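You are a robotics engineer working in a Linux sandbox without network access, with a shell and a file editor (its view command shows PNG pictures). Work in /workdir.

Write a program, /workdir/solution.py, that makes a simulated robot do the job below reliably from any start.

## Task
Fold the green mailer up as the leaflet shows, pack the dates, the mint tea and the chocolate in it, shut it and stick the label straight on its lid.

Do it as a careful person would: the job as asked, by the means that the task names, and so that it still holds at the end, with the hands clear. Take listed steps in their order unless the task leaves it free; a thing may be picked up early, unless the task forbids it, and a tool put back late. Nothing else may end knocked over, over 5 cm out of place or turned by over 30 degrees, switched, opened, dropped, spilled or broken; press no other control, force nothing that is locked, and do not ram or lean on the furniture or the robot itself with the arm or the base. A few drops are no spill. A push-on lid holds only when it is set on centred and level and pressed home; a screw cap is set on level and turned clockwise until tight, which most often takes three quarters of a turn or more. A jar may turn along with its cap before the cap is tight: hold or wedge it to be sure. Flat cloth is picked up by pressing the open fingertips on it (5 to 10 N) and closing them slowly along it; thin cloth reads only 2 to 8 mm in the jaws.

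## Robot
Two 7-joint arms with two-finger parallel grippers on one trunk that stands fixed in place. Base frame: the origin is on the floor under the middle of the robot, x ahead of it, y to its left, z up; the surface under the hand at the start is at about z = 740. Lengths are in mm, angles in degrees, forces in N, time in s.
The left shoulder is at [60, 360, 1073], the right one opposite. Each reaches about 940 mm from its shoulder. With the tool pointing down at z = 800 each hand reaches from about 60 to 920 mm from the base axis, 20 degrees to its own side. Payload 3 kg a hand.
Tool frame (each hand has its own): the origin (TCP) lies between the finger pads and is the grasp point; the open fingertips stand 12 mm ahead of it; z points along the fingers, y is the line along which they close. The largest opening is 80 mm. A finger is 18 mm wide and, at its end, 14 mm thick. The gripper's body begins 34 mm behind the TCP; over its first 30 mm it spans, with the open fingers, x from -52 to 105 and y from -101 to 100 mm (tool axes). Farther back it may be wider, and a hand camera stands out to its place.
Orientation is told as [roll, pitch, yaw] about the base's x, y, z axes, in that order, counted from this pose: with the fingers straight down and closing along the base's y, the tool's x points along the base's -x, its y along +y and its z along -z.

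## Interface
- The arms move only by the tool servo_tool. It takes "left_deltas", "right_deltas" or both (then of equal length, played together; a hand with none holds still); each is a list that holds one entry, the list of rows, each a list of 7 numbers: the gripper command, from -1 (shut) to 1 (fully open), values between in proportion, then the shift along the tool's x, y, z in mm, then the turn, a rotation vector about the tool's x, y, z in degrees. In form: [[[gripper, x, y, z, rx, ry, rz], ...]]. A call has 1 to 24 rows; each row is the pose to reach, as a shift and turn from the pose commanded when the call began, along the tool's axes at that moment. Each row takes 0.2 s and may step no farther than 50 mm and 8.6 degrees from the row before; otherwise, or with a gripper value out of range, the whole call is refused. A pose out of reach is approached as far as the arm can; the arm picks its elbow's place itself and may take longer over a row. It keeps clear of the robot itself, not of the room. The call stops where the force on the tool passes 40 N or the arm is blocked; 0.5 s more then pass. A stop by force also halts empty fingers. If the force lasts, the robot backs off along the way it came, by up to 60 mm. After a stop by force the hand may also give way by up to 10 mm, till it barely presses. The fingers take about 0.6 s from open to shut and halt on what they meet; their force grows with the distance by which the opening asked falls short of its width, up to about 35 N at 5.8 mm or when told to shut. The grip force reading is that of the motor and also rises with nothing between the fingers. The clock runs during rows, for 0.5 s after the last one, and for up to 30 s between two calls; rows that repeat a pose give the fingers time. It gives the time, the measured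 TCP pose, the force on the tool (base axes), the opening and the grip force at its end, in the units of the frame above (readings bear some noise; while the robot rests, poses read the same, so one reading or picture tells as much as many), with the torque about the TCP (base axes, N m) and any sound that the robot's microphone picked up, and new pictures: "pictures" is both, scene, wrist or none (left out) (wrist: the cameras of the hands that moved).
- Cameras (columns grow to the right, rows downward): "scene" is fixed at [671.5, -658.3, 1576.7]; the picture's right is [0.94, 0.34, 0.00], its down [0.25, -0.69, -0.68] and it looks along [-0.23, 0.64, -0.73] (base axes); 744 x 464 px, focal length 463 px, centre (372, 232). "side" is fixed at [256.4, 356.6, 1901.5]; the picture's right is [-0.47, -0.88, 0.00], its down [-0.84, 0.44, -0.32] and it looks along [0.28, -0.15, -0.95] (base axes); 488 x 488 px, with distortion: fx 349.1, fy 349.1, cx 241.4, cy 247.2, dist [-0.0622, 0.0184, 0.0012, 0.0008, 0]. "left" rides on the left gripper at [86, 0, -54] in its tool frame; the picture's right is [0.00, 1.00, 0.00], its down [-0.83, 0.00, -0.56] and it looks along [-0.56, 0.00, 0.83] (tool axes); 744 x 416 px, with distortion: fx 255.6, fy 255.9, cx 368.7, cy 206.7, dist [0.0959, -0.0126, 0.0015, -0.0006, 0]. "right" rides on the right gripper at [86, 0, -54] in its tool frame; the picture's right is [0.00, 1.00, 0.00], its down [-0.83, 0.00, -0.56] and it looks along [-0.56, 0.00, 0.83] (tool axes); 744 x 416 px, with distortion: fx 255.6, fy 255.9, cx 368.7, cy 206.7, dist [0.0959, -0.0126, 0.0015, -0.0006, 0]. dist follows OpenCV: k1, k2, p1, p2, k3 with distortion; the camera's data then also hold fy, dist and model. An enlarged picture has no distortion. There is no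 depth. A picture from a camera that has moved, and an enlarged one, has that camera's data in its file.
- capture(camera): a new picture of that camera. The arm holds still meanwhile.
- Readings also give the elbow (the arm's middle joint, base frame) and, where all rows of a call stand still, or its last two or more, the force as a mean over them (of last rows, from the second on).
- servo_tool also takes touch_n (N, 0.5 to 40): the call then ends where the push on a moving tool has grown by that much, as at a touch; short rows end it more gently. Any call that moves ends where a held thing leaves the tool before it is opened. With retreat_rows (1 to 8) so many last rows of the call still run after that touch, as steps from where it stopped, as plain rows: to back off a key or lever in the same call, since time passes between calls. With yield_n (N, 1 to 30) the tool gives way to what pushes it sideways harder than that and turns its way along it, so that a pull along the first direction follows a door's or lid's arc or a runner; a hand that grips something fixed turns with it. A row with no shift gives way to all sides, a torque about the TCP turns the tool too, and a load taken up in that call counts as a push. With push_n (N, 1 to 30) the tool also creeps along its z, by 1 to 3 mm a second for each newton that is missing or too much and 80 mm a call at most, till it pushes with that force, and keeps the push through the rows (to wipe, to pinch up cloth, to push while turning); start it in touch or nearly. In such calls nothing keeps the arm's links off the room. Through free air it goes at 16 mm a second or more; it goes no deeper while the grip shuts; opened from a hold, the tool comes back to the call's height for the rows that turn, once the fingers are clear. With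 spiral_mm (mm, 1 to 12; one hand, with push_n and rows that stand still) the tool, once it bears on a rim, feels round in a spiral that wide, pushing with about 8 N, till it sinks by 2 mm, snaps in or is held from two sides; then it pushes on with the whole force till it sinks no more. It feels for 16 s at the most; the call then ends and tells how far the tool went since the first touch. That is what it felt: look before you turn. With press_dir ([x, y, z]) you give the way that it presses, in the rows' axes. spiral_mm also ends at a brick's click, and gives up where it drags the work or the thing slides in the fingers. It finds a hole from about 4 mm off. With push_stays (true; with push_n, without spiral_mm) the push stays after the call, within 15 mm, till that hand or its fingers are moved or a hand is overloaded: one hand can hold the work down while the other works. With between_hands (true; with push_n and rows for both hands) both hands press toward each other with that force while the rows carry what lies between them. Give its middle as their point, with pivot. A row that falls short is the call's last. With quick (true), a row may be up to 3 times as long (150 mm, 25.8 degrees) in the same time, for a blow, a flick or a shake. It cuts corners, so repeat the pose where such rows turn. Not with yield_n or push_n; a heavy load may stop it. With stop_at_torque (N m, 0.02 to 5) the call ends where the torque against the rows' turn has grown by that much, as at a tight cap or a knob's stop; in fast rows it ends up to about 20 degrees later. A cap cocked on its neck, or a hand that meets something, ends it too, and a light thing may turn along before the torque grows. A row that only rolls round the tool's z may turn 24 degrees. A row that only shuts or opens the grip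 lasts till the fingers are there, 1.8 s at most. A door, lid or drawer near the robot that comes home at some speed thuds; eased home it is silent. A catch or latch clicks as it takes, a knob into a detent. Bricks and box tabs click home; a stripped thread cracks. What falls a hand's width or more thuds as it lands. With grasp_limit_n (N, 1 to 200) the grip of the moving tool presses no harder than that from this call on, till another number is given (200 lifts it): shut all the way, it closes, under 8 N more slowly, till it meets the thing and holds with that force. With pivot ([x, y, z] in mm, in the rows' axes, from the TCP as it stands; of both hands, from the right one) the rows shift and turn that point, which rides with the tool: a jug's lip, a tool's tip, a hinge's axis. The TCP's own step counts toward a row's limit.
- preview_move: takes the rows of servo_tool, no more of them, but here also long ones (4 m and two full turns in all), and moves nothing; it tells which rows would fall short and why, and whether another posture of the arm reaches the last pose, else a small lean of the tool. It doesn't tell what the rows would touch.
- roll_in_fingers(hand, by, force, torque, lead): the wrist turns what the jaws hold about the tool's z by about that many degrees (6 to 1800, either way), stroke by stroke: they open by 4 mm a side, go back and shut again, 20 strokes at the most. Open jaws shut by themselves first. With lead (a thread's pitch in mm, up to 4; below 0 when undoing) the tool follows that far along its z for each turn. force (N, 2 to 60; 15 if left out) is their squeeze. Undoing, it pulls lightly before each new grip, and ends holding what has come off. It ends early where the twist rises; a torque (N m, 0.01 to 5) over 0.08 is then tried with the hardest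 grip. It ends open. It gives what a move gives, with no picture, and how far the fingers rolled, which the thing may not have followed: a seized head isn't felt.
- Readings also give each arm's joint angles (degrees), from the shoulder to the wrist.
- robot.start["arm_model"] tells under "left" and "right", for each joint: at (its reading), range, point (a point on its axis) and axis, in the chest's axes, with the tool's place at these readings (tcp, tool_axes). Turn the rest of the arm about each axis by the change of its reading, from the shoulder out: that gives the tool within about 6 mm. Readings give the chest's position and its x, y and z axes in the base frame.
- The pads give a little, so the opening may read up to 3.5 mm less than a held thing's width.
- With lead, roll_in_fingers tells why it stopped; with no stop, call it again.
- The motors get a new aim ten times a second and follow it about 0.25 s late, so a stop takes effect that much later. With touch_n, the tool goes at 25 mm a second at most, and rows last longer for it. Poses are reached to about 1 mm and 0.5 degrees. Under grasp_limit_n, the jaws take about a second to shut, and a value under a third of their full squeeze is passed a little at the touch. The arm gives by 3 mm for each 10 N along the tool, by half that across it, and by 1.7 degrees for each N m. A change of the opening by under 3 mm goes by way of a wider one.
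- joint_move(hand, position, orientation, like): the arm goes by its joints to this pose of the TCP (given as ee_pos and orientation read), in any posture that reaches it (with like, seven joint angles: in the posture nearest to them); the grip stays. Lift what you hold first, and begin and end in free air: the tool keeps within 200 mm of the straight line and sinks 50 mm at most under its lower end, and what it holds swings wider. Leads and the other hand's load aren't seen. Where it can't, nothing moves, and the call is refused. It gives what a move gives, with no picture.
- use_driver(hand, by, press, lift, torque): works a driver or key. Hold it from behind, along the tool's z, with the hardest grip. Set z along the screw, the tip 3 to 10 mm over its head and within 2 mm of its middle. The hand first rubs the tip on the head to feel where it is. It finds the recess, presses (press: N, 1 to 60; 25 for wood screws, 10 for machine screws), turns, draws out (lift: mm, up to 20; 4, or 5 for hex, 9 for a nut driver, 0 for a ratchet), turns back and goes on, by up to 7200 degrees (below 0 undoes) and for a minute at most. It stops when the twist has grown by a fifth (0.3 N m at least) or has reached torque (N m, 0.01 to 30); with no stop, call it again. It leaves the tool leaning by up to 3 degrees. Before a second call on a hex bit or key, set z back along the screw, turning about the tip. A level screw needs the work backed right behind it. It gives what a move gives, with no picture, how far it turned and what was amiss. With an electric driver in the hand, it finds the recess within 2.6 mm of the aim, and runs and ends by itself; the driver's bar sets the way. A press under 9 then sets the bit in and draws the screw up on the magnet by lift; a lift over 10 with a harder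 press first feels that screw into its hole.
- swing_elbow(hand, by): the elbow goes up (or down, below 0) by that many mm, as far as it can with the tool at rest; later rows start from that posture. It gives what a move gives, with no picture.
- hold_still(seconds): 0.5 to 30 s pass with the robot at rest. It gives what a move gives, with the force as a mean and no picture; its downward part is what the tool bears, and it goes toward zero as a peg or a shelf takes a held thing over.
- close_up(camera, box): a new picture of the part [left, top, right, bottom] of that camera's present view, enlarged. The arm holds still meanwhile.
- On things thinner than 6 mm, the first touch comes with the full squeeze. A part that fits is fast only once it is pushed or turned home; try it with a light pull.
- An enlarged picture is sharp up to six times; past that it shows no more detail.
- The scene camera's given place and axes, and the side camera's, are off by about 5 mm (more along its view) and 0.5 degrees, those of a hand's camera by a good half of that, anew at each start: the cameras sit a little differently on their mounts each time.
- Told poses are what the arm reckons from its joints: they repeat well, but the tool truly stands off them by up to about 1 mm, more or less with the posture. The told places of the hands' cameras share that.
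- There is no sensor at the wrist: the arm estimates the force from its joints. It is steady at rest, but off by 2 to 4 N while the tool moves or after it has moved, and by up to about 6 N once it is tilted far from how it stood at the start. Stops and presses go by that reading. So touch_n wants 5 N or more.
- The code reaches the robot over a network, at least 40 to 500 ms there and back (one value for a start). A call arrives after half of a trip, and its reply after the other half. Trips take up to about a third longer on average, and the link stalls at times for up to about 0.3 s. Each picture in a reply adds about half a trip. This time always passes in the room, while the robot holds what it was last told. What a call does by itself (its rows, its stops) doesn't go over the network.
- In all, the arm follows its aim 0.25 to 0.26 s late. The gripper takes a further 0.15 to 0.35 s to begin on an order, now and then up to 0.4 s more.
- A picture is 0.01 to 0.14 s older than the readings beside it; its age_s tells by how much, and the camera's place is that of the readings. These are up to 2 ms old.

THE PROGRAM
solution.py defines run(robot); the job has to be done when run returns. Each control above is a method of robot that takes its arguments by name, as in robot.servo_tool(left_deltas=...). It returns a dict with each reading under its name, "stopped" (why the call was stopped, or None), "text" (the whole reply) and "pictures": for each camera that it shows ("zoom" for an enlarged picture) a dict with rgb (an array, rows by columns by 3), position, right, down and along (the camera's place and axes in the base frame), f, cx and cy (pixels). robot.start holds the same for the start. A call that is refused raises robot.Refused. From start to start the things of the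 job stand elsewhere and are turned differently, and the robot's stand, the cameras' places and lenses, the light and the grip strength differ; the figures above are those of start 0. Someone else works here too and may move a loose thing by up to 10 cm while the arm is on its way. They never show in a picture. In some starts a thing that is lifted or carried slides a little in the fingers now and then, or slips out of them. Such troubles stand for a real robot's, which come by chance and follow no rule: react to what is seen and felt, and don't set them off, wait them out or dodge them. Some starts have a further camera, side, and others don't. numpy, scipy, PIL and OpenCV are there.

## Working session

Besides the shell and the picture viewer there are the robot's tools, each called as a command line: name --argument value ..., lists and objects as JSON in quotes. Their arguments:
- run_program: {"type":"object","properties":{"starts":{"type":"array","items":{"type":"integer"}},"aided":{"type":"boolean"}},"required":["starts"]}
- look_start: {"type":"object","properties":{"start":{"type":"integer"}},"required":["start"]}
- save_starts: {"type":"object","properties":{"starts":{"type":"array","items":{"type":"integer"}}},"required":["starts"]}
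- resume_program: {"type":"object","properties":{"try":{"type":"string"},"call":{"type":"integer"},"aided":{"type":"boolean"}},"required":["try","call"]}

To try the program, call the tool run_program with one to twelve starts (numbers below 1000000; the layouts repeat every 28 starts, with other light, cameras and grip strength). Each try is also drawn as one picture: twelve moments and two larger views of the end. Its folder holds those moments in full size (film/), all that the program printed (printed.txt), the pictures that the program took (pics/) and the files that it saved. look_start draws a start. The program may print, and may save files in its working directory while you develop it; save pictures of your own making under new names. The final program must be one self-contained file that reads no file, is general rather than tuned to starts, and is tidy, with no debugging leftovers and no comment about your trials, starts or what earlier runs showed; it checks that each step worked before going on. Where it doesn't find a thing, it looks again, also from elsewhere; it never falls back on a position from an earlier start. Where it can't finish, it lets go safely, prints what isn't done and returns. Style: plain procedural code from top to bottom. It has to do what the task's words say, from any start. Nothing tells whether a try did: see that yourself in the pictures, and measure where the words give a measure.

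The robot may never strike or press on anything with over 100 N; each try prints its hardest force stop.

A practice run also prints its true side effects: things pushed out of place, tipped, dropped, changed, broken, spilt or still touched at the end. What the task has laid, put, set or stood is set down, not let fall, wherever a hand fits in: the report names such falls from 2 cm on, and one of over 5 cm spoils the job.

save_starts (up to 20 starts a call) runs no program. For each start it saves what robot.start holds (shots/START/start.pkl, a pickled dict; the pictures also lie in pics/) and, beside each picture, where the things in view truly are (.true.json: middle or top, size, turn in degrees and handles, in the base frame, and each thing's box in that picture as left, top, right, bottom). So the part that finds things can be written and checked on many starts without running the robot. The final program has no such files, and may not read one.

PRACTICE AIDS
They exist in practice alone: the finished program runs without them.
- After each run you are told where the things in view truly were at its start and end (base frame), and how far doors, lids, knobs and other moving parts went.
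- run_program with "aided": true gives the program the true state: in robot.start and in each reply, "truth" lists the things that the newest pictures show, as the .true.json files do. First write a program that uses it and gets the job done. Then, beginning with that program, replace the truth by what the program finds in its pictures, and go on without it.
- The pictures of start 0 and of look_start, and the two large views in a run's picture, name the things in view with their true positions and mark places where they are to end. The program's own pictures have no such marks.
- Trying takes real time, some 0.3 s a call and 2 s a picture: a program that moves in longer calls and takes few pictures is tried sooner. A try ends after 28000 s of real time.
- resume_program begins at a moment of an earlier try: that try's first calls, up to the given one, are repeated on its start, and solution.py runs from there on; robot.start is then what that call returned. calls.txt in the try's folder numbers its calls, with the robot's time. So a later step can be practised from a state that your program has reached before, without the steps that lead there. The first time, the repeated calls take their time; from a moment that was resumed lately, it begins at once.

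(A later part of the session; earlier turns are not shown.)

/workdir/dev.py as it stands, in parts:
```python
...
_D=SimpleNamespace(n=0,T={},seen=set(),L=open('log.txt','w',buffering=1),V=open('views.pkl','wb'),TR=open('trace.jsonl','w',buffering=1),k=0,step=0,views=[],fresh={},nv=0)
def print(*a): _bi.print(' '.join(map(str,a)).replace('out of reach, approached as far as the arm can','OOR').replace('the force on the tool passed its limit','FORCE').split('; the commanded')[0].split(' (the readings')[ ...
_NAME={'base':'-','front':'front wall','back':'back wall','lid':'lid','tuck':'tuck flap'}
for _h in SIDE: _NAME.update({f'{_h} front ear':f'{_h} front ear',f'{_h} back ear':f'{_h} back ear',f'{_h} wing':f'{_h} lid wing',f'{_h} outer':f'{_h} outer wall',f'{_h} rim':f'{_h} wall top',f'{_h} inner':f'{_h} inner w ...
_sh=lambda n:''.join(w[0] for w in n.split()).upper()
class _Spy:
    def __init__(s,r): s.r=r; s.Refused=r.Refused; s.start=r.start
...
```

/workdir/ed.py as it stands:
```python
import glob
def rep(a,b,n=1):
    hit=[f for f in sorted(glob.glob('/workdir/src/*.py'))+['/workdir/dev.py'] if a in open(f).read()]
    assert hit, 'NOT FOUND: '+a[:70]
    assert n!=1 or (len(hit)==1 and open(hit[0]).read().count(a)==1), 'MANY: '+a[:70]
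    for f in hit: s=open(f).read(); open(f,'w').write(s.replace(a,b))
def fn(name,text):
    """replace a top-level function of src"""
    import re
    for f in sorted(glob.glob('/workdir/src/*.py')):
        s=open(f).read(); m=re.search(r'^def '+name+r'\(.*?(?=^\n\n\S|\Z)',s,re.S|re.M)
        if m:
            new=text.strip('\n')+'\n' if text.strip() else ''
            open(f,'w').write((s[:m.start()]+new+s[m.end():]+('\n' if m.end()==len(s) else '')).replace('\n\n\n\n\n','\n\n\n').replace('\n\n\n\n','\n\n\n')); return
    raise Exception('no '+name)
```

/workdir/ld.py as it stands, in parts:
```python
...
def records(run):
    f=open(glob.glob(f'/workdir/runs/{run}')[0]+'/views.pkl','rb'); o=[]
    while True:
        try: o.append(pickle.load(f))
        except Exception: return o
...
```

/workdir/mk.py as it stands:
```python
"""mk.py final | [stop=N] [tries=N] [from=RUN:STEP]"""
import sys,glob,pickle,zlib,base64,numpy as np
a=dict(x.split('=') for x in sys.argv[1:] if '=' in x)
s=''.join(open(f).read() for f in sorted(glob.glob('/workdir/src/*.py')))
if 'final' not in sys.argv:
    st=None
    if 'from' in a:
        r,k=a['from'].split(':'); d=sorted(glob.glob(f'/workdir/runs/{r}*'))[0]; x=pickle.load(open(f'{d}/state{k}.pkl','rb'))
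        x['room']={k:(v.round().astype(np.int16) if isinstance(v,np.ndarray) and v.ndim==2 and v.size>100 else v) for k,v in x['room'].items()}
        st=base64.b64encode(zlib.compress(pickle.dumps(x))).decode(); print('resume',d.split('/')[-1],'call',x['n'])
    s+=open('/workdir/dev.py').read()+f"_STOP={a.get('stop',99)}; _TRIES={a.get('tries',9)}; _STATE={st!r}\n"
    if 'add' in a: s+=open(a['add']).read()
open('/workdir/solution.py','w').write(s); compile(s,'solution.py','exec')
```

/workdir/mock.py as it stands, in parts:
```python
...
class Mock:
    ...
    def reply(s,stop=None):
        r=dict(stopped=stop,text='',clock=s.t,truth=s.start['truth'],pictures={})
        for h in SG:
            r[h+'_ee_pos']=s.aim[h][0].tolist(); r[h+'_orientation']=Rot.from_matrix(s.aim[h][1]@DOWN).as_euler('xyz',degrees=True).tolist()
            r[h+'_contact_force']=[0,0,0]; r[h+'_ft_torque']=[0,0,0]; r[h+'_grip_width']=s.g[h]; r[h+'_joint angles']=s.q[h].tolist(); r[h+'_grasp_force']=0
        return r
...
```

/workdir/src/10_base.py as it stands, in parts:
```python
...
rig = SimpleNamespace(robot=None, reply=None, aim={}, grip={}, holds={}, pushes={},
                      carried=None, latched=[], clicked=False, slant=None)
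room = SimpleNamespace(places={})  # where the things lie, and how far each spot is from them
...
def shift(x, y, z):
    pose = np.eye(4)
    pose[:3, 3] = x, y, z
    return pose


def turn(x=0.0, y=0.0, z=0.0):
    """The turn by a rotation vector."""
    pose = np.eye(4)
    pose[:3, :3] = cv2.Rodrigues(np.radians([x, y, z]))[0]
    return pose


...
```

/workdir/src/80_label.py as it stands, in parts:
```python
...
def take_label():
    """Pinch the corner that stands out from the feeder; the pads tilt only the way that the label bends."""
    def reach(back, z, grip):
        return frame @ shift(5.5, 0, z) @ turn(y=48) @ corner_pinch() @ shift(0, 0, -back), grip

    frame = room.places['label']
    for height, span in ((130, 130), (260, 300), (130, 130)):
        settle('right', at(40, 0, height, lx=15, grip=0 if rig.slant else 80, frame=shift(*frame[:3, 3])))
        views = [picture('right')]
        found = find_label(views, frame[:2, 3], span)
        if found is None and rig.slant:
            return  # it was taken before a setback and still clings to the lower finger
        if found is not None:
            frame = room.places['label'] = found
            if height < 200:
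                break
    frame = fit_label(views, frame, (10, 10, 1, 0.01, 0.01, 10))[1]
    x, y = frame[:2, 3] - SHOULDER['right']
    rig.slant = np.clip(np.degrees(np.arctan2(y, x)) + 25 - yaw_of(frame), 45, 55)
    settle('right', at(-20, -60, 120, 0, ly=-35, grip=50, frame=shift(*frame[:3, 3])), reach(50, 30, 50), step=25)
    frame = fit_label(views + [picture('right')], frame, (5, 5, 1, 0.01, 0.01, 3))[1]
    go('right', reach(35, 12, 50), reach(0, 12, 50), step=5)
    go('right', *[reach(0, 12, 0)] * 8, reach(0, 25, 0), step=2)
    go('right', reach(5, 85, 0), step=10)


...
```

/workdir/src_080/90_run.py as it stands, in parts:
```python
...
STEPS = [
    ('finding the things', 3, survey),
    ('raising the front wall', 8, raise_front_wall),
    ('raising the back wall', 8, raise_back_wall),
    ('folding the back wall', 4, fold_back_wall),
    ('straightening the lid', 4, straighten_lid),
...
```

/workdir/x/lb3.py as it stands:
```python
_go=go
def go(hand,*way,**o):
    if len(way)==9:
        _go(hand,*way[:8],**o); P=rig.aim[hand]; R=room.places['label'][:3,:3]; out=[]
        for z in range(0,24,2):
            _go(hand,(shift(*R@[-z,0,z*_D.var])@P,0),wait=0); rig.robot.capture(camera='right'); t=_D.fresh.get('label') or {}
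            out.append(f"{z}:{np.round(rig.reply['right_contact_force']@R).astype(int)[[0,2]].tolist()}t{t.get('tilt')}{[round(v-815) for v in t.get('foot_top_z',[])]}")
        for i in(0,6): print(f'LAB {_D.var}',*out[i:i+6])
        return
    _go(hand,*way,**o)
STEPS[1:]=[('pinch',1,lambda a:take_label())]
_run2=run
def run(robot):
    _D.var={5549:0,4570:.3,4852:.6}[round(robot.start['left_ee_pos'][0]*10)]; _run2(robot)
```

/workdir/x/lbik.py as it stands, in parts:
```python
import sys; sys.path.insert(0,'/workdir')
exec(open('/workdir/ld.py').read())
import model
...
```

```bash
cd /workdir && python3 - <<'E'
exec(open('ed.py').read())
rep("frame @ shift(5.5, 0, z) @ turn(y=48)","frame @ shift(5, 0, z) @ turn(y=48)")
rep("grip=50, frame=shift(*frame[:3, 3])), reach(50, 30, 50)","grip=28, frame=shift(*frame[:3, 3])), reach(50, 30, 28)")
rep("""reach(35, 12, 50), reach(0, 12, 50), step=5)
    go('right', *[reach(0, 12, 0)] * 8, reach(0, 25, 0)""","""reach(35, 0, 28), reach(0, 0, 28), reach(0, 13.5, 28), step=4)
    go('right', *[reach(0, 13.5, 0)] * 8, reach(0, 30, 0)""")
E
sed -i 's/\[-z,0,z\*_D.var\]/[0,0,z]/' x/lb3.py; python3 mk.py add=x/lb3.py
```

```text
(no output)
```

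run_program --starts '[14,2,6]' --aided true

```text
start 14: the program ran to its end; ended at 52 s after 45 calls; force stops 0; side effects: parcel label is still touched; picture: runs/088_start14/film.png
truly, at the start (base frame, mm): green mailer middle [539.0, -32.0, 741.0], turned -76.0 degrees; dates middle [529.0, 437.0, 757.0], turned 36.0 degrees; green mailer inside top [543.0, -31.0, 743.0], turned -76.0 degrees; mint tea middle [579.0, 369.0, 757.0], turned 36.0 degrees; chocolate middle [630.0, 300.0, 757.0], turned 36.0 degrees; label middle [573.0, -436.0, 815.0], turned -73.0 degrees; beige work board middle [579.0, 369.0, 744.0], turned 36.0 degrees; green mailer left inner wall middle [485.0, 180.0, 741.0], turned to 0.0 degrees (shut 90.0, open 0.0); green mailer left wall top middle [494.0, 142.0, 741.0], turned to 0.0 degrees (shut 90.0, open 0.0); green mailer left back ear middle [592.0, 108.0, 741.0], turned to 0.0 degrees (shut 90.0, open 0.0); green mailer left outer wall middle [504.0, 103.0, 741.0], turned to -0.0 degrees (shut 90.0, open 0.0); green mailer left lid wing middle [677.0, 126.0, 741.0], turned to 0.0 degrees (shut 90.0, open 0.0); green mailer right back ear middle [653.0, -130.0, 741.0], turned to 0.0 degrees (shut 90.0, open 0.0); green mailer right outer wall middle [574.0, -168.0, 741.0], turned to -0.0 degrees (shut 90.0, open 0.0); green mailer right wall top middle [584.0, -206.0, 741.0], turned to 0.0 degrees (shut 90.0, open 0.0); green mailer right inner wall middle [593.0, -244.0, 741.0], turned to 0.0 degrees (shut 90.0, open 0.0)
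truly, at the end (base frame, mm): green mailer middle [539.0, -32.0, 741.0], turned -76.0 degrees; dates middle [529.0, 437.0, 757.0], turned 36.0 degrees; green mailer inside top [543.0, -31.0, 743.0], turned -76.0 degrees; mint tea middle [579.0, 369.0, 757.0], turned 36.0 degrees; chocolate middle [630.0, 300.0, 757.0], turned 36.0 degrees; label middle [568.0, -441.0, 881.0], turned -72.0 degrees; label feeder middle [619.0, -422.0, 777.0], turned -73.0 degrees; green mailer left wall top middle [494.0, 142.0, 741.0], turned to 0.0 degrees (shut 90.0, open 0.0); green mailer left outer wall middle [504.0, 103.0, 741.0], turned to -0.0 degrees (shut 90.0, open 0.0); green mailer left inner wall middle [485.0, 180.0, 741.0], turned to 0.0 degrees (shut 90.0, open 0.0); green mailer left back ear middle [592.0, 108.0, 741.0], turned to 0.0 degrees (shut 90.0, open 0.0); green mailer left front ear middle [425.0, 65.0, 741.0], turned to -0.0 degrees (shut 90.0, open 0.0); prayer mat middle [670.0, -645.0, 742.0], its own corners [[492.0, -527.0, 741.0], [492.0, -766.0, 741.0], [849.0, -769.0, 741.0], [849.0, -521.0, 741.0]], 100% lying open; green mailer left lid wing middle [677.0, 126.0, 741.0], turned to 0.0 degrees (shut 90.0, open 0.0); green mailer back wall middle [624.0, -10.0, 741.0], turned to -0.0 degrees (shut 90.0, open 0.0); green mailer front wall middle [454.0, -54.0, 741.0], turned to -0.0 degrees (shut 90.0, open 0.0)
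truly, parts that move: green mailer left inner wall turns from 90 (shut) to 0 (open) degrees: 0 at the start, 0 to 0 on the way, 0 at the end; green mailer left wall top turns from 90 (shut) to 0 (open) degrees: 0 at the start, 0 to 0 on the way, 0 at the end; green mailer left back ear turns from 90 (shut) to 0 (open) degrees: 0 at the start, 0 to 0 on the way, 0 at the end; green mailer left outer wall turns from 90 (shut) to 0 (open) degrees: -0 at the start, -0 to -0 on the way, -0 at the end; green mailer left lid wing turns from 90 (shut) to 0 (open) degrees: 0 at the start, 0 to 0 on the way, 0 at the end; green mailer right back ear turns from 90 (shut) to 0 (open) degrees: 0 at the start, 0 to 0 on the way, 0 at the end; green mailer right outer wall turns from 90 (shut) to 0 (open) degrees: -0 at the start, -0 to -0 on the way, -0 at the end; green mailer right wall top turns from 90 (shut) to 0 (open) degrees: 0 at the start, 0 to 0 on the way, 0 at the end

start 2: the program ran to its end; ended at 61 s after 45 calls; force stops 0; side effects: parcel label is still touched; picture: runs/088_start2/film.png
truly, at the start (base frame, mm): green mailer middle [564.0, 95.0, 741.0], turned -60.0 degrees; dates middle [707.0, 394.0, 757.0], turned -106.0 degrees; green mailer inside top [568.0, 97.0, 743.0], turned -60.0 degrees; mint tea middle [626.0, 418.0, 757.0], turned -106.0 degrees; chocolate middle [544.0, 443.0, 757.0], turned -106.0 degrees; label middle [609.0, -311.0, 815.0], turned -73.0 degrees; green mailer right front ear middle [551.0, -55.0, 741.0], turned to -0.0 degrees (shut 90.0, open 0.0); green mailer right outer wall middle [634.0, -26.0, 741.0], turned to -0.0 degrees (shut 90.0, open 0.0); green mailer front wall middle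 [488.0, 51.0, 741.0], turned to -0.0 degrees (shut 90.0, open 0.0); green mailer right wall top middle [654.0, -61.0, 741.0], turned to 0.0 degrees (shut 90.0, open 0.0); green mailer right inner wall middle [674.0, -95.0, 741.0], turned to 0.0 degrees (shut 90.0, open 0.0); green mailer right back ear middle [701.0, 32.0, 741.0], turned to 0.0 degrees (shut 90.0, open 0.0); green mailer left inner wall middle [455.0, 284.0, 741.0], turned to 0.0 degrees (shut 90.0, open 0.0); green mailer back wall middle [641.0, 139.0, 741.0], turned to -0.0 degrees (shut 90.0, open 0.0); green mailer left wall top middle [475.0, 251.0, 741.0], turned to 0.0 degrees (shut 90.0, open 0.0); green mailer left front ear middle [428.0, 158.0, 741.0], turned to -0.0 degrees (shut 90.0, open 0.0)
truly, at the end (base frame, mm): green mailer middle [564.0, 95.0, 741.0], turned -60.0 degrees; dates middle [707.0, 394.0, 757.0], turned -106.0 degrees; green mailer inside top [568.0, 97.0, 743.0], turned -60.0 degrees; mint tea middle [626.0, 418.0, 757.0], turned -106.0 degrees; chocolate middle [544.0, 443.0, 757.0], turned -106.0 degrees; label middle [604.0, -317.0, 881.0], turned -72.0 degrees; label feeder middle [654.0, -297.0, 777.0], turned -74.0 degrees; green mailer left outer wall middle [494.0, 216.0, 741.0], turned to -0.0 degrees (shut 90.0, open 0.0); green mailer left wall top middle [475.0, 251.0, 741.0], turned to 0.0 degrees (shut 90.0, open 0.0); green mailer left back ear middle [578.0, 244.0, 741.0], turned to 0.0 degrees (shut 90.0, open 0.0); green mailer left front ear middle [428.0, 158.0, 741.0], turned to -0.0 degrees (shut 90.0, open 0.0); green mailer left inner wall middle [455.0, 284.0, 741.0], turned to 0.0 degrees (shut 90.0, open 0.0); green mailer back wall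 middle [641.0, 139.0, 741.0], turned to -0.0 degrees (shut 90.0, open 0.0); green mailer front wall middle [488.0, 51.0, 741.0], turned to -0.0 degrees (shut 90.0, open 0.0); green mailer left lid wing middle [655.0, 284.0, 741.0], turned to 0.0 degrees (shut 90.0, open 0.0); prayer mat middle [670.0, -545.0, 742.0], its own corners [[492.0, -427.0, 741.0], [492.0, -666.0, 741.0], [849.0, -669.0, 741.0], [849.0, -421.0, 741.0]], 100% lying open
truly, parts that move: green mailer right front ear turns from 90 (shut) to 0 (open) degrees: -0 at the start, -0 to -0 on the way, -0 at the end; green mailer right outer wall turns from 90 (shut) to 0 (open) degrees: -0 at the start, -0 to -0 on the way, -0 at the end; green mailer front wall turns from 90 (shut) to 0 (open) degrees: -0 at the start, -0 to -0 on the way, -0 at the end; green mailer right wall top turns from 90 (shut) to 0 (open) degrees: 0 at the start, 0 to 0 on the way, 0 at the end; green mailer right inner wall turns from 90 (shut) to 0 (open) degrees: 0 at the start, 0 to 0 on the way, 0 at the end; green mailer right back ear turns from 90 (shut) to 0 (open) degrees: 0 at the start, 0 to 0 on the way, 0 at the end; green mailer left inner wall turns from 90 (shut) to 0 (open) degrees: 0 at the start, 0 to 0 on the way, 0 at the end; green mailer back wall turns from 90 (shut) to 0 (open) degrees: -0 at the start, -0 to -0 on the way, -0 at the end

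start 6: the program ran to its end; ended at 53 s after 45 calls; force stops 0; side effects: parcel label is still touched; picture: runs/088_start6/film.png
truly, at the start (base frame, mm): green mailer middle [390.0, 9.0, 741.0], turned -77.0 degrees; dates middle [599.0, 433.0, 757.0], turned -7.0 degrees; green mailer inside top [394.0, 10.0, 743.0], turned -77.0 degrees; mint tea middle [589.0, 349.0, 757.0], turned -7.0 degrees; chocolate middle [579.0, 265.0, 757.0], turned -7.0 degrees; label middle [490.0, -306.0, 815.0], turned -82.0 degrees; beige work board middle [589.0, 349.0, 744.0], turned -7.0 degrees; green mailer left lid wing middle [533.0, 164.0, 741.0], turned to 0.0 degrees (shut 90.0, open 0.0); green mailer left inner wall middle [342.0, 222.0, 741.0], turned to 0.0 degrees (shut 90.0, open 0.0); green mailer left back ear middle [447.0, 148.0, 741.0], turned to 0.0 degrees (shut 90.0, open 0.0); green mailer left wall top middle [350.0, 184.0, 741.0], turned to 0.0 degrees (shut 90.0, open 0.0); green mailer right outer wall middle [422.0, -127.0, 741.0], turned to -0.0 degrees (shut 90.0, open 0.0); green mailer left outer wall middle [359.0, 146.0, 741.0], turned to -0.0 degrees (shut 90.0, open 0.0); green mailer back wall middle [476.0, 29.0, 741.0], turned to -0.0 degrees (shut 90.0, open 0.0); green mailer right back ear middle [502.0, -91.0, 741.0], turned to 0.0 degrees (shut 90.0, open 0.0); green mailer front wall middle [305.0, -10.0, 741.0], turned to -0.0 degrees (shut 90.0, open 0.0)
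truly, at the end (base frame, mm): green mailer middle [390.0, 9.0, 741.0], turned -77.0 degrees; dates middle [599.0, 433.0, 757.0], turned -7.0 degrees; green mailer inside top [394.0, 10.0, 743.0], turned -77.0 degrees; mint tea middle [589.0, 349.0, 757.0], turned -7.0 degrees; chocolate middle [579.0, 265.0, 757.0], turned -7.0 degrees; label middle [486.0, -312.0, 881.0], turned -80.0 degrees; label feeder middle [529.0, -301.0, 777.0], turned -82.0 degrees; green mailer left back ear middle [447.0, 148.0, 741.0], turned to 0.0 degrees (shut 90.0, open 0.0); green mailer left outer wall middle [359.0, 146.0, 741.0], turned to -0.0 degrees (shut 90.0, open 0.0); green mailer left wall top middle [350.0, 184.0, 741.0], turned to 0.0 degrees (shut 90.0, open 0.0); green mailer right inner wall middle [439.0, -204.0, 741.0], turned to 0.0 degrees (shut 90.0, open 0.0); green mailer left lid wing middle [533.0, 164.0, 741.0], turned to 0.0 degrees (shut 90.0, open 0.0); green mailer left inner wall middle [342.0, 222.0, 741.0], turned to 0.0 degrees (shut 90.0, open 0.0); green mailer back wall middle [476.0, 29.0, 741.0], turned to -0.0 degrees (shut 90.0, open 0.0); green mailer right wall top middle [430.0, -166.0, 741.0], turned to 0.0 degrees (shut 90.0, open 0.0); green mailer left front ear middle [279.0, 109.0, 741.0], turned to -0.0 degrees (shut 90.0, open 0.0)
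truly, parts that move: green mailer left lid wing turns from 90 (shut) to 0 (open) degrees: 0 at the start, 0 to 0 on the way, 0 at the end; green mailer left inner wall turns from 90 (shut) to 0 (open) degrees: 0 at the start, 0 to 0 on the way, 0 at the end; green mailer left back ear turns from 90 (shut) to 0 (open) degrees: 0 at the start, 0 to 0 on the way, 0 at the end; green mailer left wall top turns from 90 (shut) to 0 (open) degrees: 0 at the start, 0 to 0 on the way, 0 at the end; green mailer right outer wall turns from 90 (shut) to 0 (open) degrees: -0 at the start, -0 to -0 on the way, -0 at the end; green mailer left outer wall turns from 90 (shut) to 0 (open) degrees: -0 at the start, -0 to -0 on the way, -0 at the end; green mailer back wall turns from 90 (shut) to 0 (open) degrees: -0 at the start, -0 to -0 on the way, -0 at the end; green mailer right back ear turns from 90 (shut) to 0 (open) degrees: 0 at the start, 0 to 0 on the way, 0 at the end
```

```bash
cd /workdir; grep -h "LAB\|Setb\|!" runs/088_*/log.txt | sed 's/\.0//g;s/, /,/g' | cut -c1-200
```

```text
LAB 0 0:[-8,0]t0[0,19] 2:[-4,-4]t0[0,19] 4:[-1,0]t11[0,24] 6:[-3,2]t13[0,26] 8:[-2,2]t16[0,28] 10:[-2,1]t18[0,30]
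LAB 0 12:[-1,-1]t20[0,32] 14:[-1,0]t23[0,34] 16:[-2,0]t26[0,37] 18:[0,1]t28[0,38] 20:[-1,0]t31[0,41] 22:[-1,1]t33[0,42]
LAB 0.3 0:[-3,0]t0[0,18] 2:[-3,-4]t0[0,19] 4:[-2,-5]t1[1,21] 6:[2,-11]t2[3,23] 8:[5,-13]t3[4,25] 10:[6,-14]t4[5,27]
LAB 0.3 12:[0,2]t20[0,32] 14:[-1,2]t22[0,34] 16:[-1,2]t25[0,36] 18:[-1,2]t27[0,38] 20:[-1,2]t30[0,40] 22:[-1,2]t32[0,42]
LAB 0.6 0:[-5,4]t0[0,18] 2:[-4,1]t1[1,20] 4:[-2,1]t1[2,21] 6:[3,-9]t3[4,24] 8:[6,-10]t3[4,25] 10:[7,-11]t4[5,27]
LAB 0.6 12:[8,-12]t5[6,29] 14:[7,-12]t6[7,30] 16:[6,-10]t7[9,33] 18:[5,-9]t8[10,35] 20:[-1,5]t30[0,40] 22:[-2,3]t32[0,42]
```

```bash
cd /workdir && cat > x/feeder.py <<'E'
exec(open('/workdir/ld.py').read())
import os
o=[]
for run in sorted(glob.glob('/workdir/runs/'+sys.argv[1])):
    run=os.path.basename(run)
    try: R=records(run)
    except Exception: continue
    L=[r for r in R if r[0]=='label']
    if len(L)<2: continue
    F=[(i,d['truth']['label feeder']) for k,i,d in R if k=='view' and 'label feeder' in d['truth']]
    a=[t for i,t in F if i<=L[1][1]]; b=[t for i,t in F if i>L[1][1]]
    if a and b: o.append(f"{run[1:].replace('_start',':')}={np.linalg.norm(np.subtract(a[-1]['centre'],b[-1]['centre'])):.0f}")
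print(*o)
E
python3 x/feeder.py '0[78]*'
```

```text
70:2=0 70:20=0 70:24=0 72:14=0 72:21=0 72:3=0 72:6=1 72:9=0 73:10=0 73:11=0 73:12=1 73:13=1 73:15=0 73:16=0 73:4=0 73:7=0 73:8=0 74:13=0 75:28=0 75:29=0 75:33=1 75:41=0 75:49=0 75:50=0 75:51=0 75:53=0 75:55=0 80:102614=0 80:455264=0 83:16=0 83:18=1 83:2=0 83:6=1 84:102614=0 84:14=0 84:18=4 85:102614=1 85:14=0 85:18=1
```

```bash
cd /workdir && cat > x/lb3.py <<'E'
_go=go
def go(hand,*way,**o):
    if len(way)==9:
        _go(hand,*way[:8],**o); P=rig.aim[hand]; F=room.places['label']@shift(17.4,0,0); R=F[:3,:3]; out=[]
        for a,z in [(0,0),(.33,0),(.67,0),(1,0)]+[(1,z) for z in range(2,17,2)]:
            _go(hand,(F@shift(0,0,z)@turn(y=a*_D.var)@np.linalg.inv(F)@P,0),swing=4); rig.robot.capture(camera='right'); t=_D.fresh.get('label') or {}
            out.append(f"{a*_D.var:.0f},{z}:{np.round(rig.reply['right_contact_force']@R).astype(int)[[0,2]].tolist()}t{t.get('tilt')}{[round(v-815) for v in t.get('foot_top_z',[])]}")
        for i in(0,6): print(f'LAB',*out[i:i+6])
        return
    _go(hand,*way,**o)
STEPS[1:]=[('pinch',1,lambda a:take_label())]
_run2=run
def run(robot):
    _D.var={5549:18,4570:30,4852:40}[round(robot.start['left_ee_pos'][0]*10)]; _run2(robot)
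E
python3 mk.py add=x/lb3.py
```

```text
(no output)
```

run_program --starts '[14,2,6]' --aided true

```text
start 14: the program ran to its end; ended at 51 s after 45 calls; force stops 0; side effects: parcel label is still touched; picture: runs/089_start14/film.png
truly, at the start (base frame, mm): green mailer middle [539.0, -32.0, 741.0], turned -76.0 degrees; dates middle [529.0, 437.0, 757.0], turned 36.0 degrees; green mailer inside top [543.0, -31.0, 743.0], turned -76.0 degrees; mint tea middle [579.0, 369.0, 757.0], turned 36.0 degrees; chocolate middle [630.0, 300.0, 757.0], turned 36.0 degrees; label middle [573.0, -436.0, 815.0], turned -73.0 degrees; beige work board middle [579.0, 369.0, 744.0], turned 36.0 degrees; green mailer left inner wall middle [485.0, 180.0, 741.0], turned to 0.0 degrees (shut 90.0, open 0.0); green mailer left wall top middle [494.0, 142.0, 741.0], turned to 0.0 degrees (shut 90.0, open 0.0); green mailer left back ear middle [592.0, 108.0, 741.0], turned to 0.0 degrees (shut 90.0, open 0.0); green mailer left outer wall middle [504.0, 103.0, 741.0], turned to -0.0 degrees (shut 90.0, open 0.0); green mailer left lid wing middle [677.0, 126.0, 741.0], turned to 0.0 degrees (shut 90.0, open 0.0); green mailer right back ear middle [653.0, -130.0, 741.0], turned to 0.0 degrees (shut 90.0, open 0.0); green mailer right outer wall middle [574.0, -168.0, 741.0], turned to -0.0 degrees (shut 90.0, open 0.0); green mailer right wall top middle [584.0, -206.0, 741.0], turned to 0.0 degrees (shut 90.0, open 0.0); green mailer right inner wall middle [593.0, -244.0, 741.0], turned to 0.0 degrees (shut 90.0, open 0.0)
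truly, at the end (base frame, mm): green mailer middle [539.0, -32.0, 741.0], turned -76.0 degrees; dates middle [529.0, 437.0, 757.0], turned 36.0 degrees; green mailer inside top [543.0, -31.0, 743.0], turned -76.0 degrees; mint tea middle [579.0, 369.0, 757.0], turned 36.0 degrees; chocolate middle [630.0, 300.0, 757.0], turned 36.0 degrees; label middle [569.0, -441.0, 881.0], turned -72.0 degrees; label feeder middle [619.0, -422.0, 777.0], turned -73.0 degrees; green mailer left wall top middle [494.0, 142.0, 741.0], turned to 0.0 degrees (shut 90.0, open 0.0); green mailer left outer wall middle [504.0, 103.0, 741.0], turned to -0.0 degrees (shut 90.0, open 0.0); green mailer left inner wall middle [485.0, 180.0, 741.0], turned to 0.0 degrees (shut 90.0, open 0.0); green mailer left back ear middle [592.0, 108.0, 741.0], turned to 0.0 degrees (shut 90.0, open 0.0); green mailer left front ear middle [425.0, 65.0, 741.0], turned to -0.0 degrees (shut 90.0, open 0.0); prayer mat middle [670.0, -645.0, 742.0], its own corners [[492.0, -527.0, 741.0], [492.0, -766.0, 741.0], [849.0, -769.0, 741.0], [849.0, -521.0, 741.0]], 100% lying open; green mailer left lid wing middle [677.0, 126.0, 741.0], turned to 0.0 degrees (shut 90.0, open 0.0); green mailer back wall middle [624.0, -10.0, 741.0], turned to -0.0 degrees (shut 90.0, open 0.0); green mailer front wall middle [454.0, -54.0, 741.0], turned to -0.0 degrees (shut 90.0, open 0.0)
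truly, parts that move: green mailer left inner wall turns from 90 (shut) to 0 (open) degrees: 0 at the start, 0 to 0 on the way, 0 at the end; green mailer left wall top turns from 90 (shut) to 0 (open) degrees: 0 at the start, 0 to 0 on the way, 0 at the end; green mailer left back ear turns from 90 (shut) to 0 (open) degrees: 0 at the start, 0 to 0 on the way, 0 at the end; green mailer left outer wall turns from 90 (shut) to 0 (open) degrees: -0 at the start, -0 to -0 on the way, -0 at the end; green mailer left lid wing turns from 90 (shut) to 0 (open) degrees: 0 at the start, 0 to 0 on the way, 0 at the end; green mailer right back ear turns from 90 (shut) to 0 (open) degrees: 0 at the start, 0 to 0 on the way, 0 at the end; green mailer right outer wall turns from 90 (shut) to 0 (open) degrees: -0 at the start, -0 to -0 on the way, -0 at the end; green mailer right wall top turns from 90 (shut) to 0 (open) degrees: 0 at the start, 0 to 0 on the way, 0 at the end

start 2: the program ran to its end; ended at 61 s after 45 calls; force stops 0; side effects: parcel label is still touched; picture: runs/089_start2/film.png
truly, at the start (base frame, mm): green mailer middle [564.0, 95.0, 741.0], turned -60.0 degrees; dates middle [707.0, 394.0, 757.0], turned -106.0 degrees; green mailer inside top [568.0, 97.0, 743.0], turned -60.0 degrees; mint tea middle [626.0, 418.0, 757.0], turned -106.0 degrees; chocolate middle [544.0, 443.0, 757.0], turned -106.0 degrees; label middle [609.0, -311.0, 815.0], turned -73.0 degrees; green mailer right front ear middle [551.0, -55.0, 741.0], turned to -0.0 degrees (shut 90.0, open 0.0); green mailer right outer wall middle [634.0, -26.0, 741.0], turned to -0.0 degrees (shut 90.0, open 0.0); green mailer front wall middle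 [488.0, 51.0, 741.0], turned to -0.0 degrees (shut 90.0, open 0.0); green mailer right wall top middle [654.0, -61.0, 741.0], turned to 0.0 degrees (shut 90.0, open 0.0); green mailer right inner wall middle [674.0, -95.0, 741.0], turned to 0.0 degrees (shut 90.0, open 0.0); green mailer right back ear middle [701.0, 32.0, 741.0], turned to 0.0 degrees (shut 90.0, open 0.0); green mailer left inner wall middle [455.0, 284.0, 741.0], turned to 0.0 degrees (shut 90.0, open 0.0); green mailer back wall middle [641.0, 139.0, 741.0], turned to -0.0 degrees (shut 90.0, open 0.0); green mailer left wall top middle [475.0, 251.0, 741.0], turned to 0.0 degrees (shut 90.0, open 0.0); green mailer left front ear middle [428.0, 158.0, 741.0], turned to -0.0 degrees (shut 90.0, open 0.0)
truly, at the end (base frame, mm): green mailer middle [564.0, 95.0, 741.0], turned -60.0 degrees; dates middle [707.0, 394.0, 757.0], turned -106.0 degrees; green mailer inside top [568.0, 97.0, 743.0], turned -60.0 degrees; mint tea middle [626.0, 418.0, 757.0], turned -106.0 degrees; chocolate middle [544.0, 443.0, 757.0], turned -106.0 degrees; label middle [604.0, -317.0, 882.0], turned -72.0 degrees; label feeder middle [655.0, -297.0, 777.0], turned -73.0 degrees; green mailer left outer wall middle [494.0, 216.0, 741.0], turned to -0.0 degrees (shut 90.0, open 0.0); green mailer left wall top middle [475.0, 251.0, 741.0], turned to 0.0 degrees (shut 90.0, open 0.0); green mailer left back ear middle [578.0, 244.0, 741.0], turned to 0.0 degrees (shut 90.0, open 0.0); green mailer left front ear middle [428.0, 158.0, 741.0], turned to -0.0 degrees (shut 90.0, open 0.0); green mailer left inner wall middle [455.0, 284.0, 741.0], turned to 0.0 degrees (shut 90.0, open 0.0); green mailer back wall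 middle [641.0, 139.0, 741.0], turned to -0.0 degrees (shut 90.0, open 0.0); green mailer front wall middle [488.0, 51.0, 741.0], turned to -0.0 degrees (shut 90.0, open 0.0); green mailer left lid wing middle [655.0, 284.0, 741.0], turned to 0.0 degrees (shut 90.0, open 0.0); prayer mat middle [670.0, -545.0, 742.0], its own corners [[492.0, -427.0, 741.0], [492.0, -666.0, 741.0], [849.0, -669.0, 741.0], [849.0, -421.0, 741.0]], 100% lying open
truly, parts that move: green mailer right front ear turns from 90 (shut) to 0 (open) degrees: -0 at the start, -0 to -0 on the way, -0 at the end; green mailer right outer wall turns from 90 (shut) to 0 (open) degrees: -0 at the start, -0 to -0 on the way, -0 at the end; green mailer front wall turns from 90 (shut) to 0 (open) degrees: -0 at the start, -0 to -0 on the way, -0 at the end; green mailer right wall top turns from 90 (shut) to 0 (open) degrees: 0 at the start, 0 to 0 on the way, 0 at the end; green mailer right inner wall turns from 90 (shut) to 0 (open) degrees: 0 at the start, 0 to 0 on the way, 0 at the end; green mailer right back ear turns from 90 (shut) to 0 (open) degrees: 0 at the start, 0 to 0 on the way, 0 at the end; green mailer left inner wall turns from 90 (shut) to 0 (open) degrees: 0 at the start, 0 to 0 on the way, 0 at the end; green mailer back wall turns from 90 (shut) to 0 (open) degrees: -0 at the start, -0 to -0 on the way, -0 at the end

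start 6: the program ran to its end; ended at 53 s after 45 calls; force stops 0; side effects: parcel label is still touched; picture: runs/089_start6/film.png
truly, at the start (base frame, mm): green mailer middle [390.0, 9.0, 741.0], turned -77.0 degrees; dates middle [599.0, 433.0, 757.0], turned -7.0 degrees; green mailer inside top [394.0, 10.0, 743.0], turned -77.0 degrees; mint tea middle [589.0, 349.0, 757.0], turned -7.0 degrees; chocolate middle [579.0, 265.0, 757.0], turned -7.0 degrees; label middle [490.0, -306.0, 815.0], turned -82.0 degrees; beige work board middle [589.0, 349.0, 744.0], turned -7.0 degrees; green mailer left lid wing middle [533.0, 164.0, 741.0], turned to 0.0 degrees (shut 90.0, open 0.0); green mailer left inner wall middle [342.0, 222.0, 741.0], turned to 0.0 degrees (shut 90.0, open 0.0); green mailer left back ear middle [447.0, 148.0, 741.0], turned to 0.0 degrees (shut 90.0, open 0.0); green mailer left wall top middle [350.0, 184.0, 741.0], turned to 0.0 degrees (shut 90.0, open 0.0); green mailer right outer wall middle [422.0, -127.0, 741.0], turned to -0.0 degrees (shut 90.0, open 0.0); green mailer left outer wall middle [359.0, 146.0, 741.0], turned to -0.0 degrees (shut 90.0, open 0.0); green mailer back wall middle [476.0, 29.0, 741.0], turned to -0.0 degrees (shut 90.0, open 0.0); green mailer right back ear middle [502.0, -91.0, 741.0], turned to 0.0 degrees (shut 90.0, open 0.0); green mailer front wall middle [305.0, -10.0, 741.0], turned to -0.0 degrees (shut 90.0, open 0.0)
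truly, at the end (base frame, mm): green mailer middle [390.0, 9.0, 741.0], turned -77.0 degrees; dates middle [599.0, 433.0, 757.0], turned -7.0 degrees; green mailer inside top [394.0, 10.0, 743.0], turned -77.0 degrees; mint tea middle [589.0, 349.0, 757.0], turned -7.0 degrees; chocolate middle [579.0, 265.0, 757.0], turned -7.0 degrees; label middle [487.0, -310.0, 880.0], turned -80.0 degrees; label feeder middle [538.0, -300.0, 777.0], turned -81.0 degrees; green mailer left back ear middle [447.0, 148.0, 741.0], turned to 0.0 degrees (shut 90.0, open 0.0); green mailer left outer wall middle [359.0, 146.0, 741.0], turned to -0.0 degrees (shut 90.0, open 0.0); green mailer left wall top middle [350.0, 184.0, 741.0], turned to 0.0 degrees (shut 90.0, open 0.0); green mailer right inner wall middle [439.0, -204.0, 741.0], turned to 0.0 degrees (shut 90.0, open 0.0); green mailer left lid wing middle [533.0, 164.0, 741.0], turned to 0.0 degrees (shut 90.0, open 0.0); green mailer left inner wall middle [342.0, 222.0, 741.0], turned to 0.0 degrees (shut 90.0, open 0.0); green mailer back wall middle [476.0, 29.0, 741.0], turned to -0.0 degrees (shut 90.0, open 0.0); green mailer right wall top middle [430.0, -166.0, 741.0], turned to 0.0 degrees (shut 90.0, open 0.0); green mailer left front ear middle [279.0, 109.0, 741.0], turned to -0.0 degrees (shut 90.0, open 0.0)
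truly, parts that move: green mailer left lid wing turns from 90 (shut) to 0 (open) degrees: 0 at the start, 0 to 0 on the way, 0 at the end; green mailer left inner wall turns from 90 (shut) to 0 (open) degrees: 0 at the start, 0 to 0 on the way, 0 at the end; green mailer left back ear turns from 90 (shut) to 0 (open) degrees: 0 at the start, 0 to 0 on the way, 0 at the end; green mailer left wall top turns from 90 (shut) to 0 (open) degrees: 0 at the start, 0 to 0 on the way, 0 at the end; green mailer right outer wall turns from 90 (shut) to 0 (open) degrees: -0 at the start, -0 to -0 on the way, -0 at the end; green mailer left outer wall turns from 90 (shut) to 0 (open) degrees: -0 at the start, -0 to -0 on the way, -0 at the end; green mailer back wall turns from 90 (shut) to 0 (open) degrees: -0 at the start, -0 to -0 on the way, -0 at the end; green mailer right back ear turns from 90 (shut) to 0 (open) degrees: 0 at the start, 0 to 0 on the way, 0 at the end
```

```bash
cd /workdir; grep -h "LAB\|Setb\|!" runs/089_*/log.txt | sed 's/\.0//g;s/, /,/g' | cut -c1-200
```

```text
LAB 0,0:[-8,-1]t0[0,19] 6,0:[-1,0]t5[0,22] 12,0:[0,1]t6[0,23] 18,0:[-2,1]t6[0,25] 18,2:[-2,1]t11[0,27] 18,4:[-2,0]t13[0,29]
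LAB 18,6:[-1,-1]t16[0,31] 18,8:[-1,0]t17[0,33] 18,10:[-2,2]t20[0,35] 18,12:[-1,0]t22[0,37] 18,14:[-2,0]t25[0,39] 18,16:[-2,0]t27[0,41]
LAB 0,0:[0,0]t5[0,20] 10,0:[1,0]t5[0,22] 20,0:[0,0]t6[0,25] 30,0:[1,1]t7[0,26] 30,2:[1,1]t12[0,28] 30,4:[1,1]t14[0,30]
LAB 30,6:[1,1]t17[0,32] 30,8:[2,1]t19[0,34] 30,10:[2,1]t21[0,36] 30,12:[1,1]t24[0,38] 30,14:[1,2]t26[0,40] 30,16:[1,1]t29[0,42]
LAB 0,0:[-9,4]t0[0,18] 13,0:[-11,2]t0[0,22] 27,0:[-11,3]t0[0,24] 40,0:[-13,4]t0[0,24] 40,2:[-13,2]t0[0,25] 40,4:[-7,-2]t1[1,26]
LAB 40,6:[-3,-5]t2[3,29] 40,8:[-1,-7]t3[3,30] 40,10:[-1,3]t20[0,35] 40,12:[0,3]t22[0,36] 40,14:[-1,2]t24[0,39] 40,16:[-1,2]t27[0,41]
```

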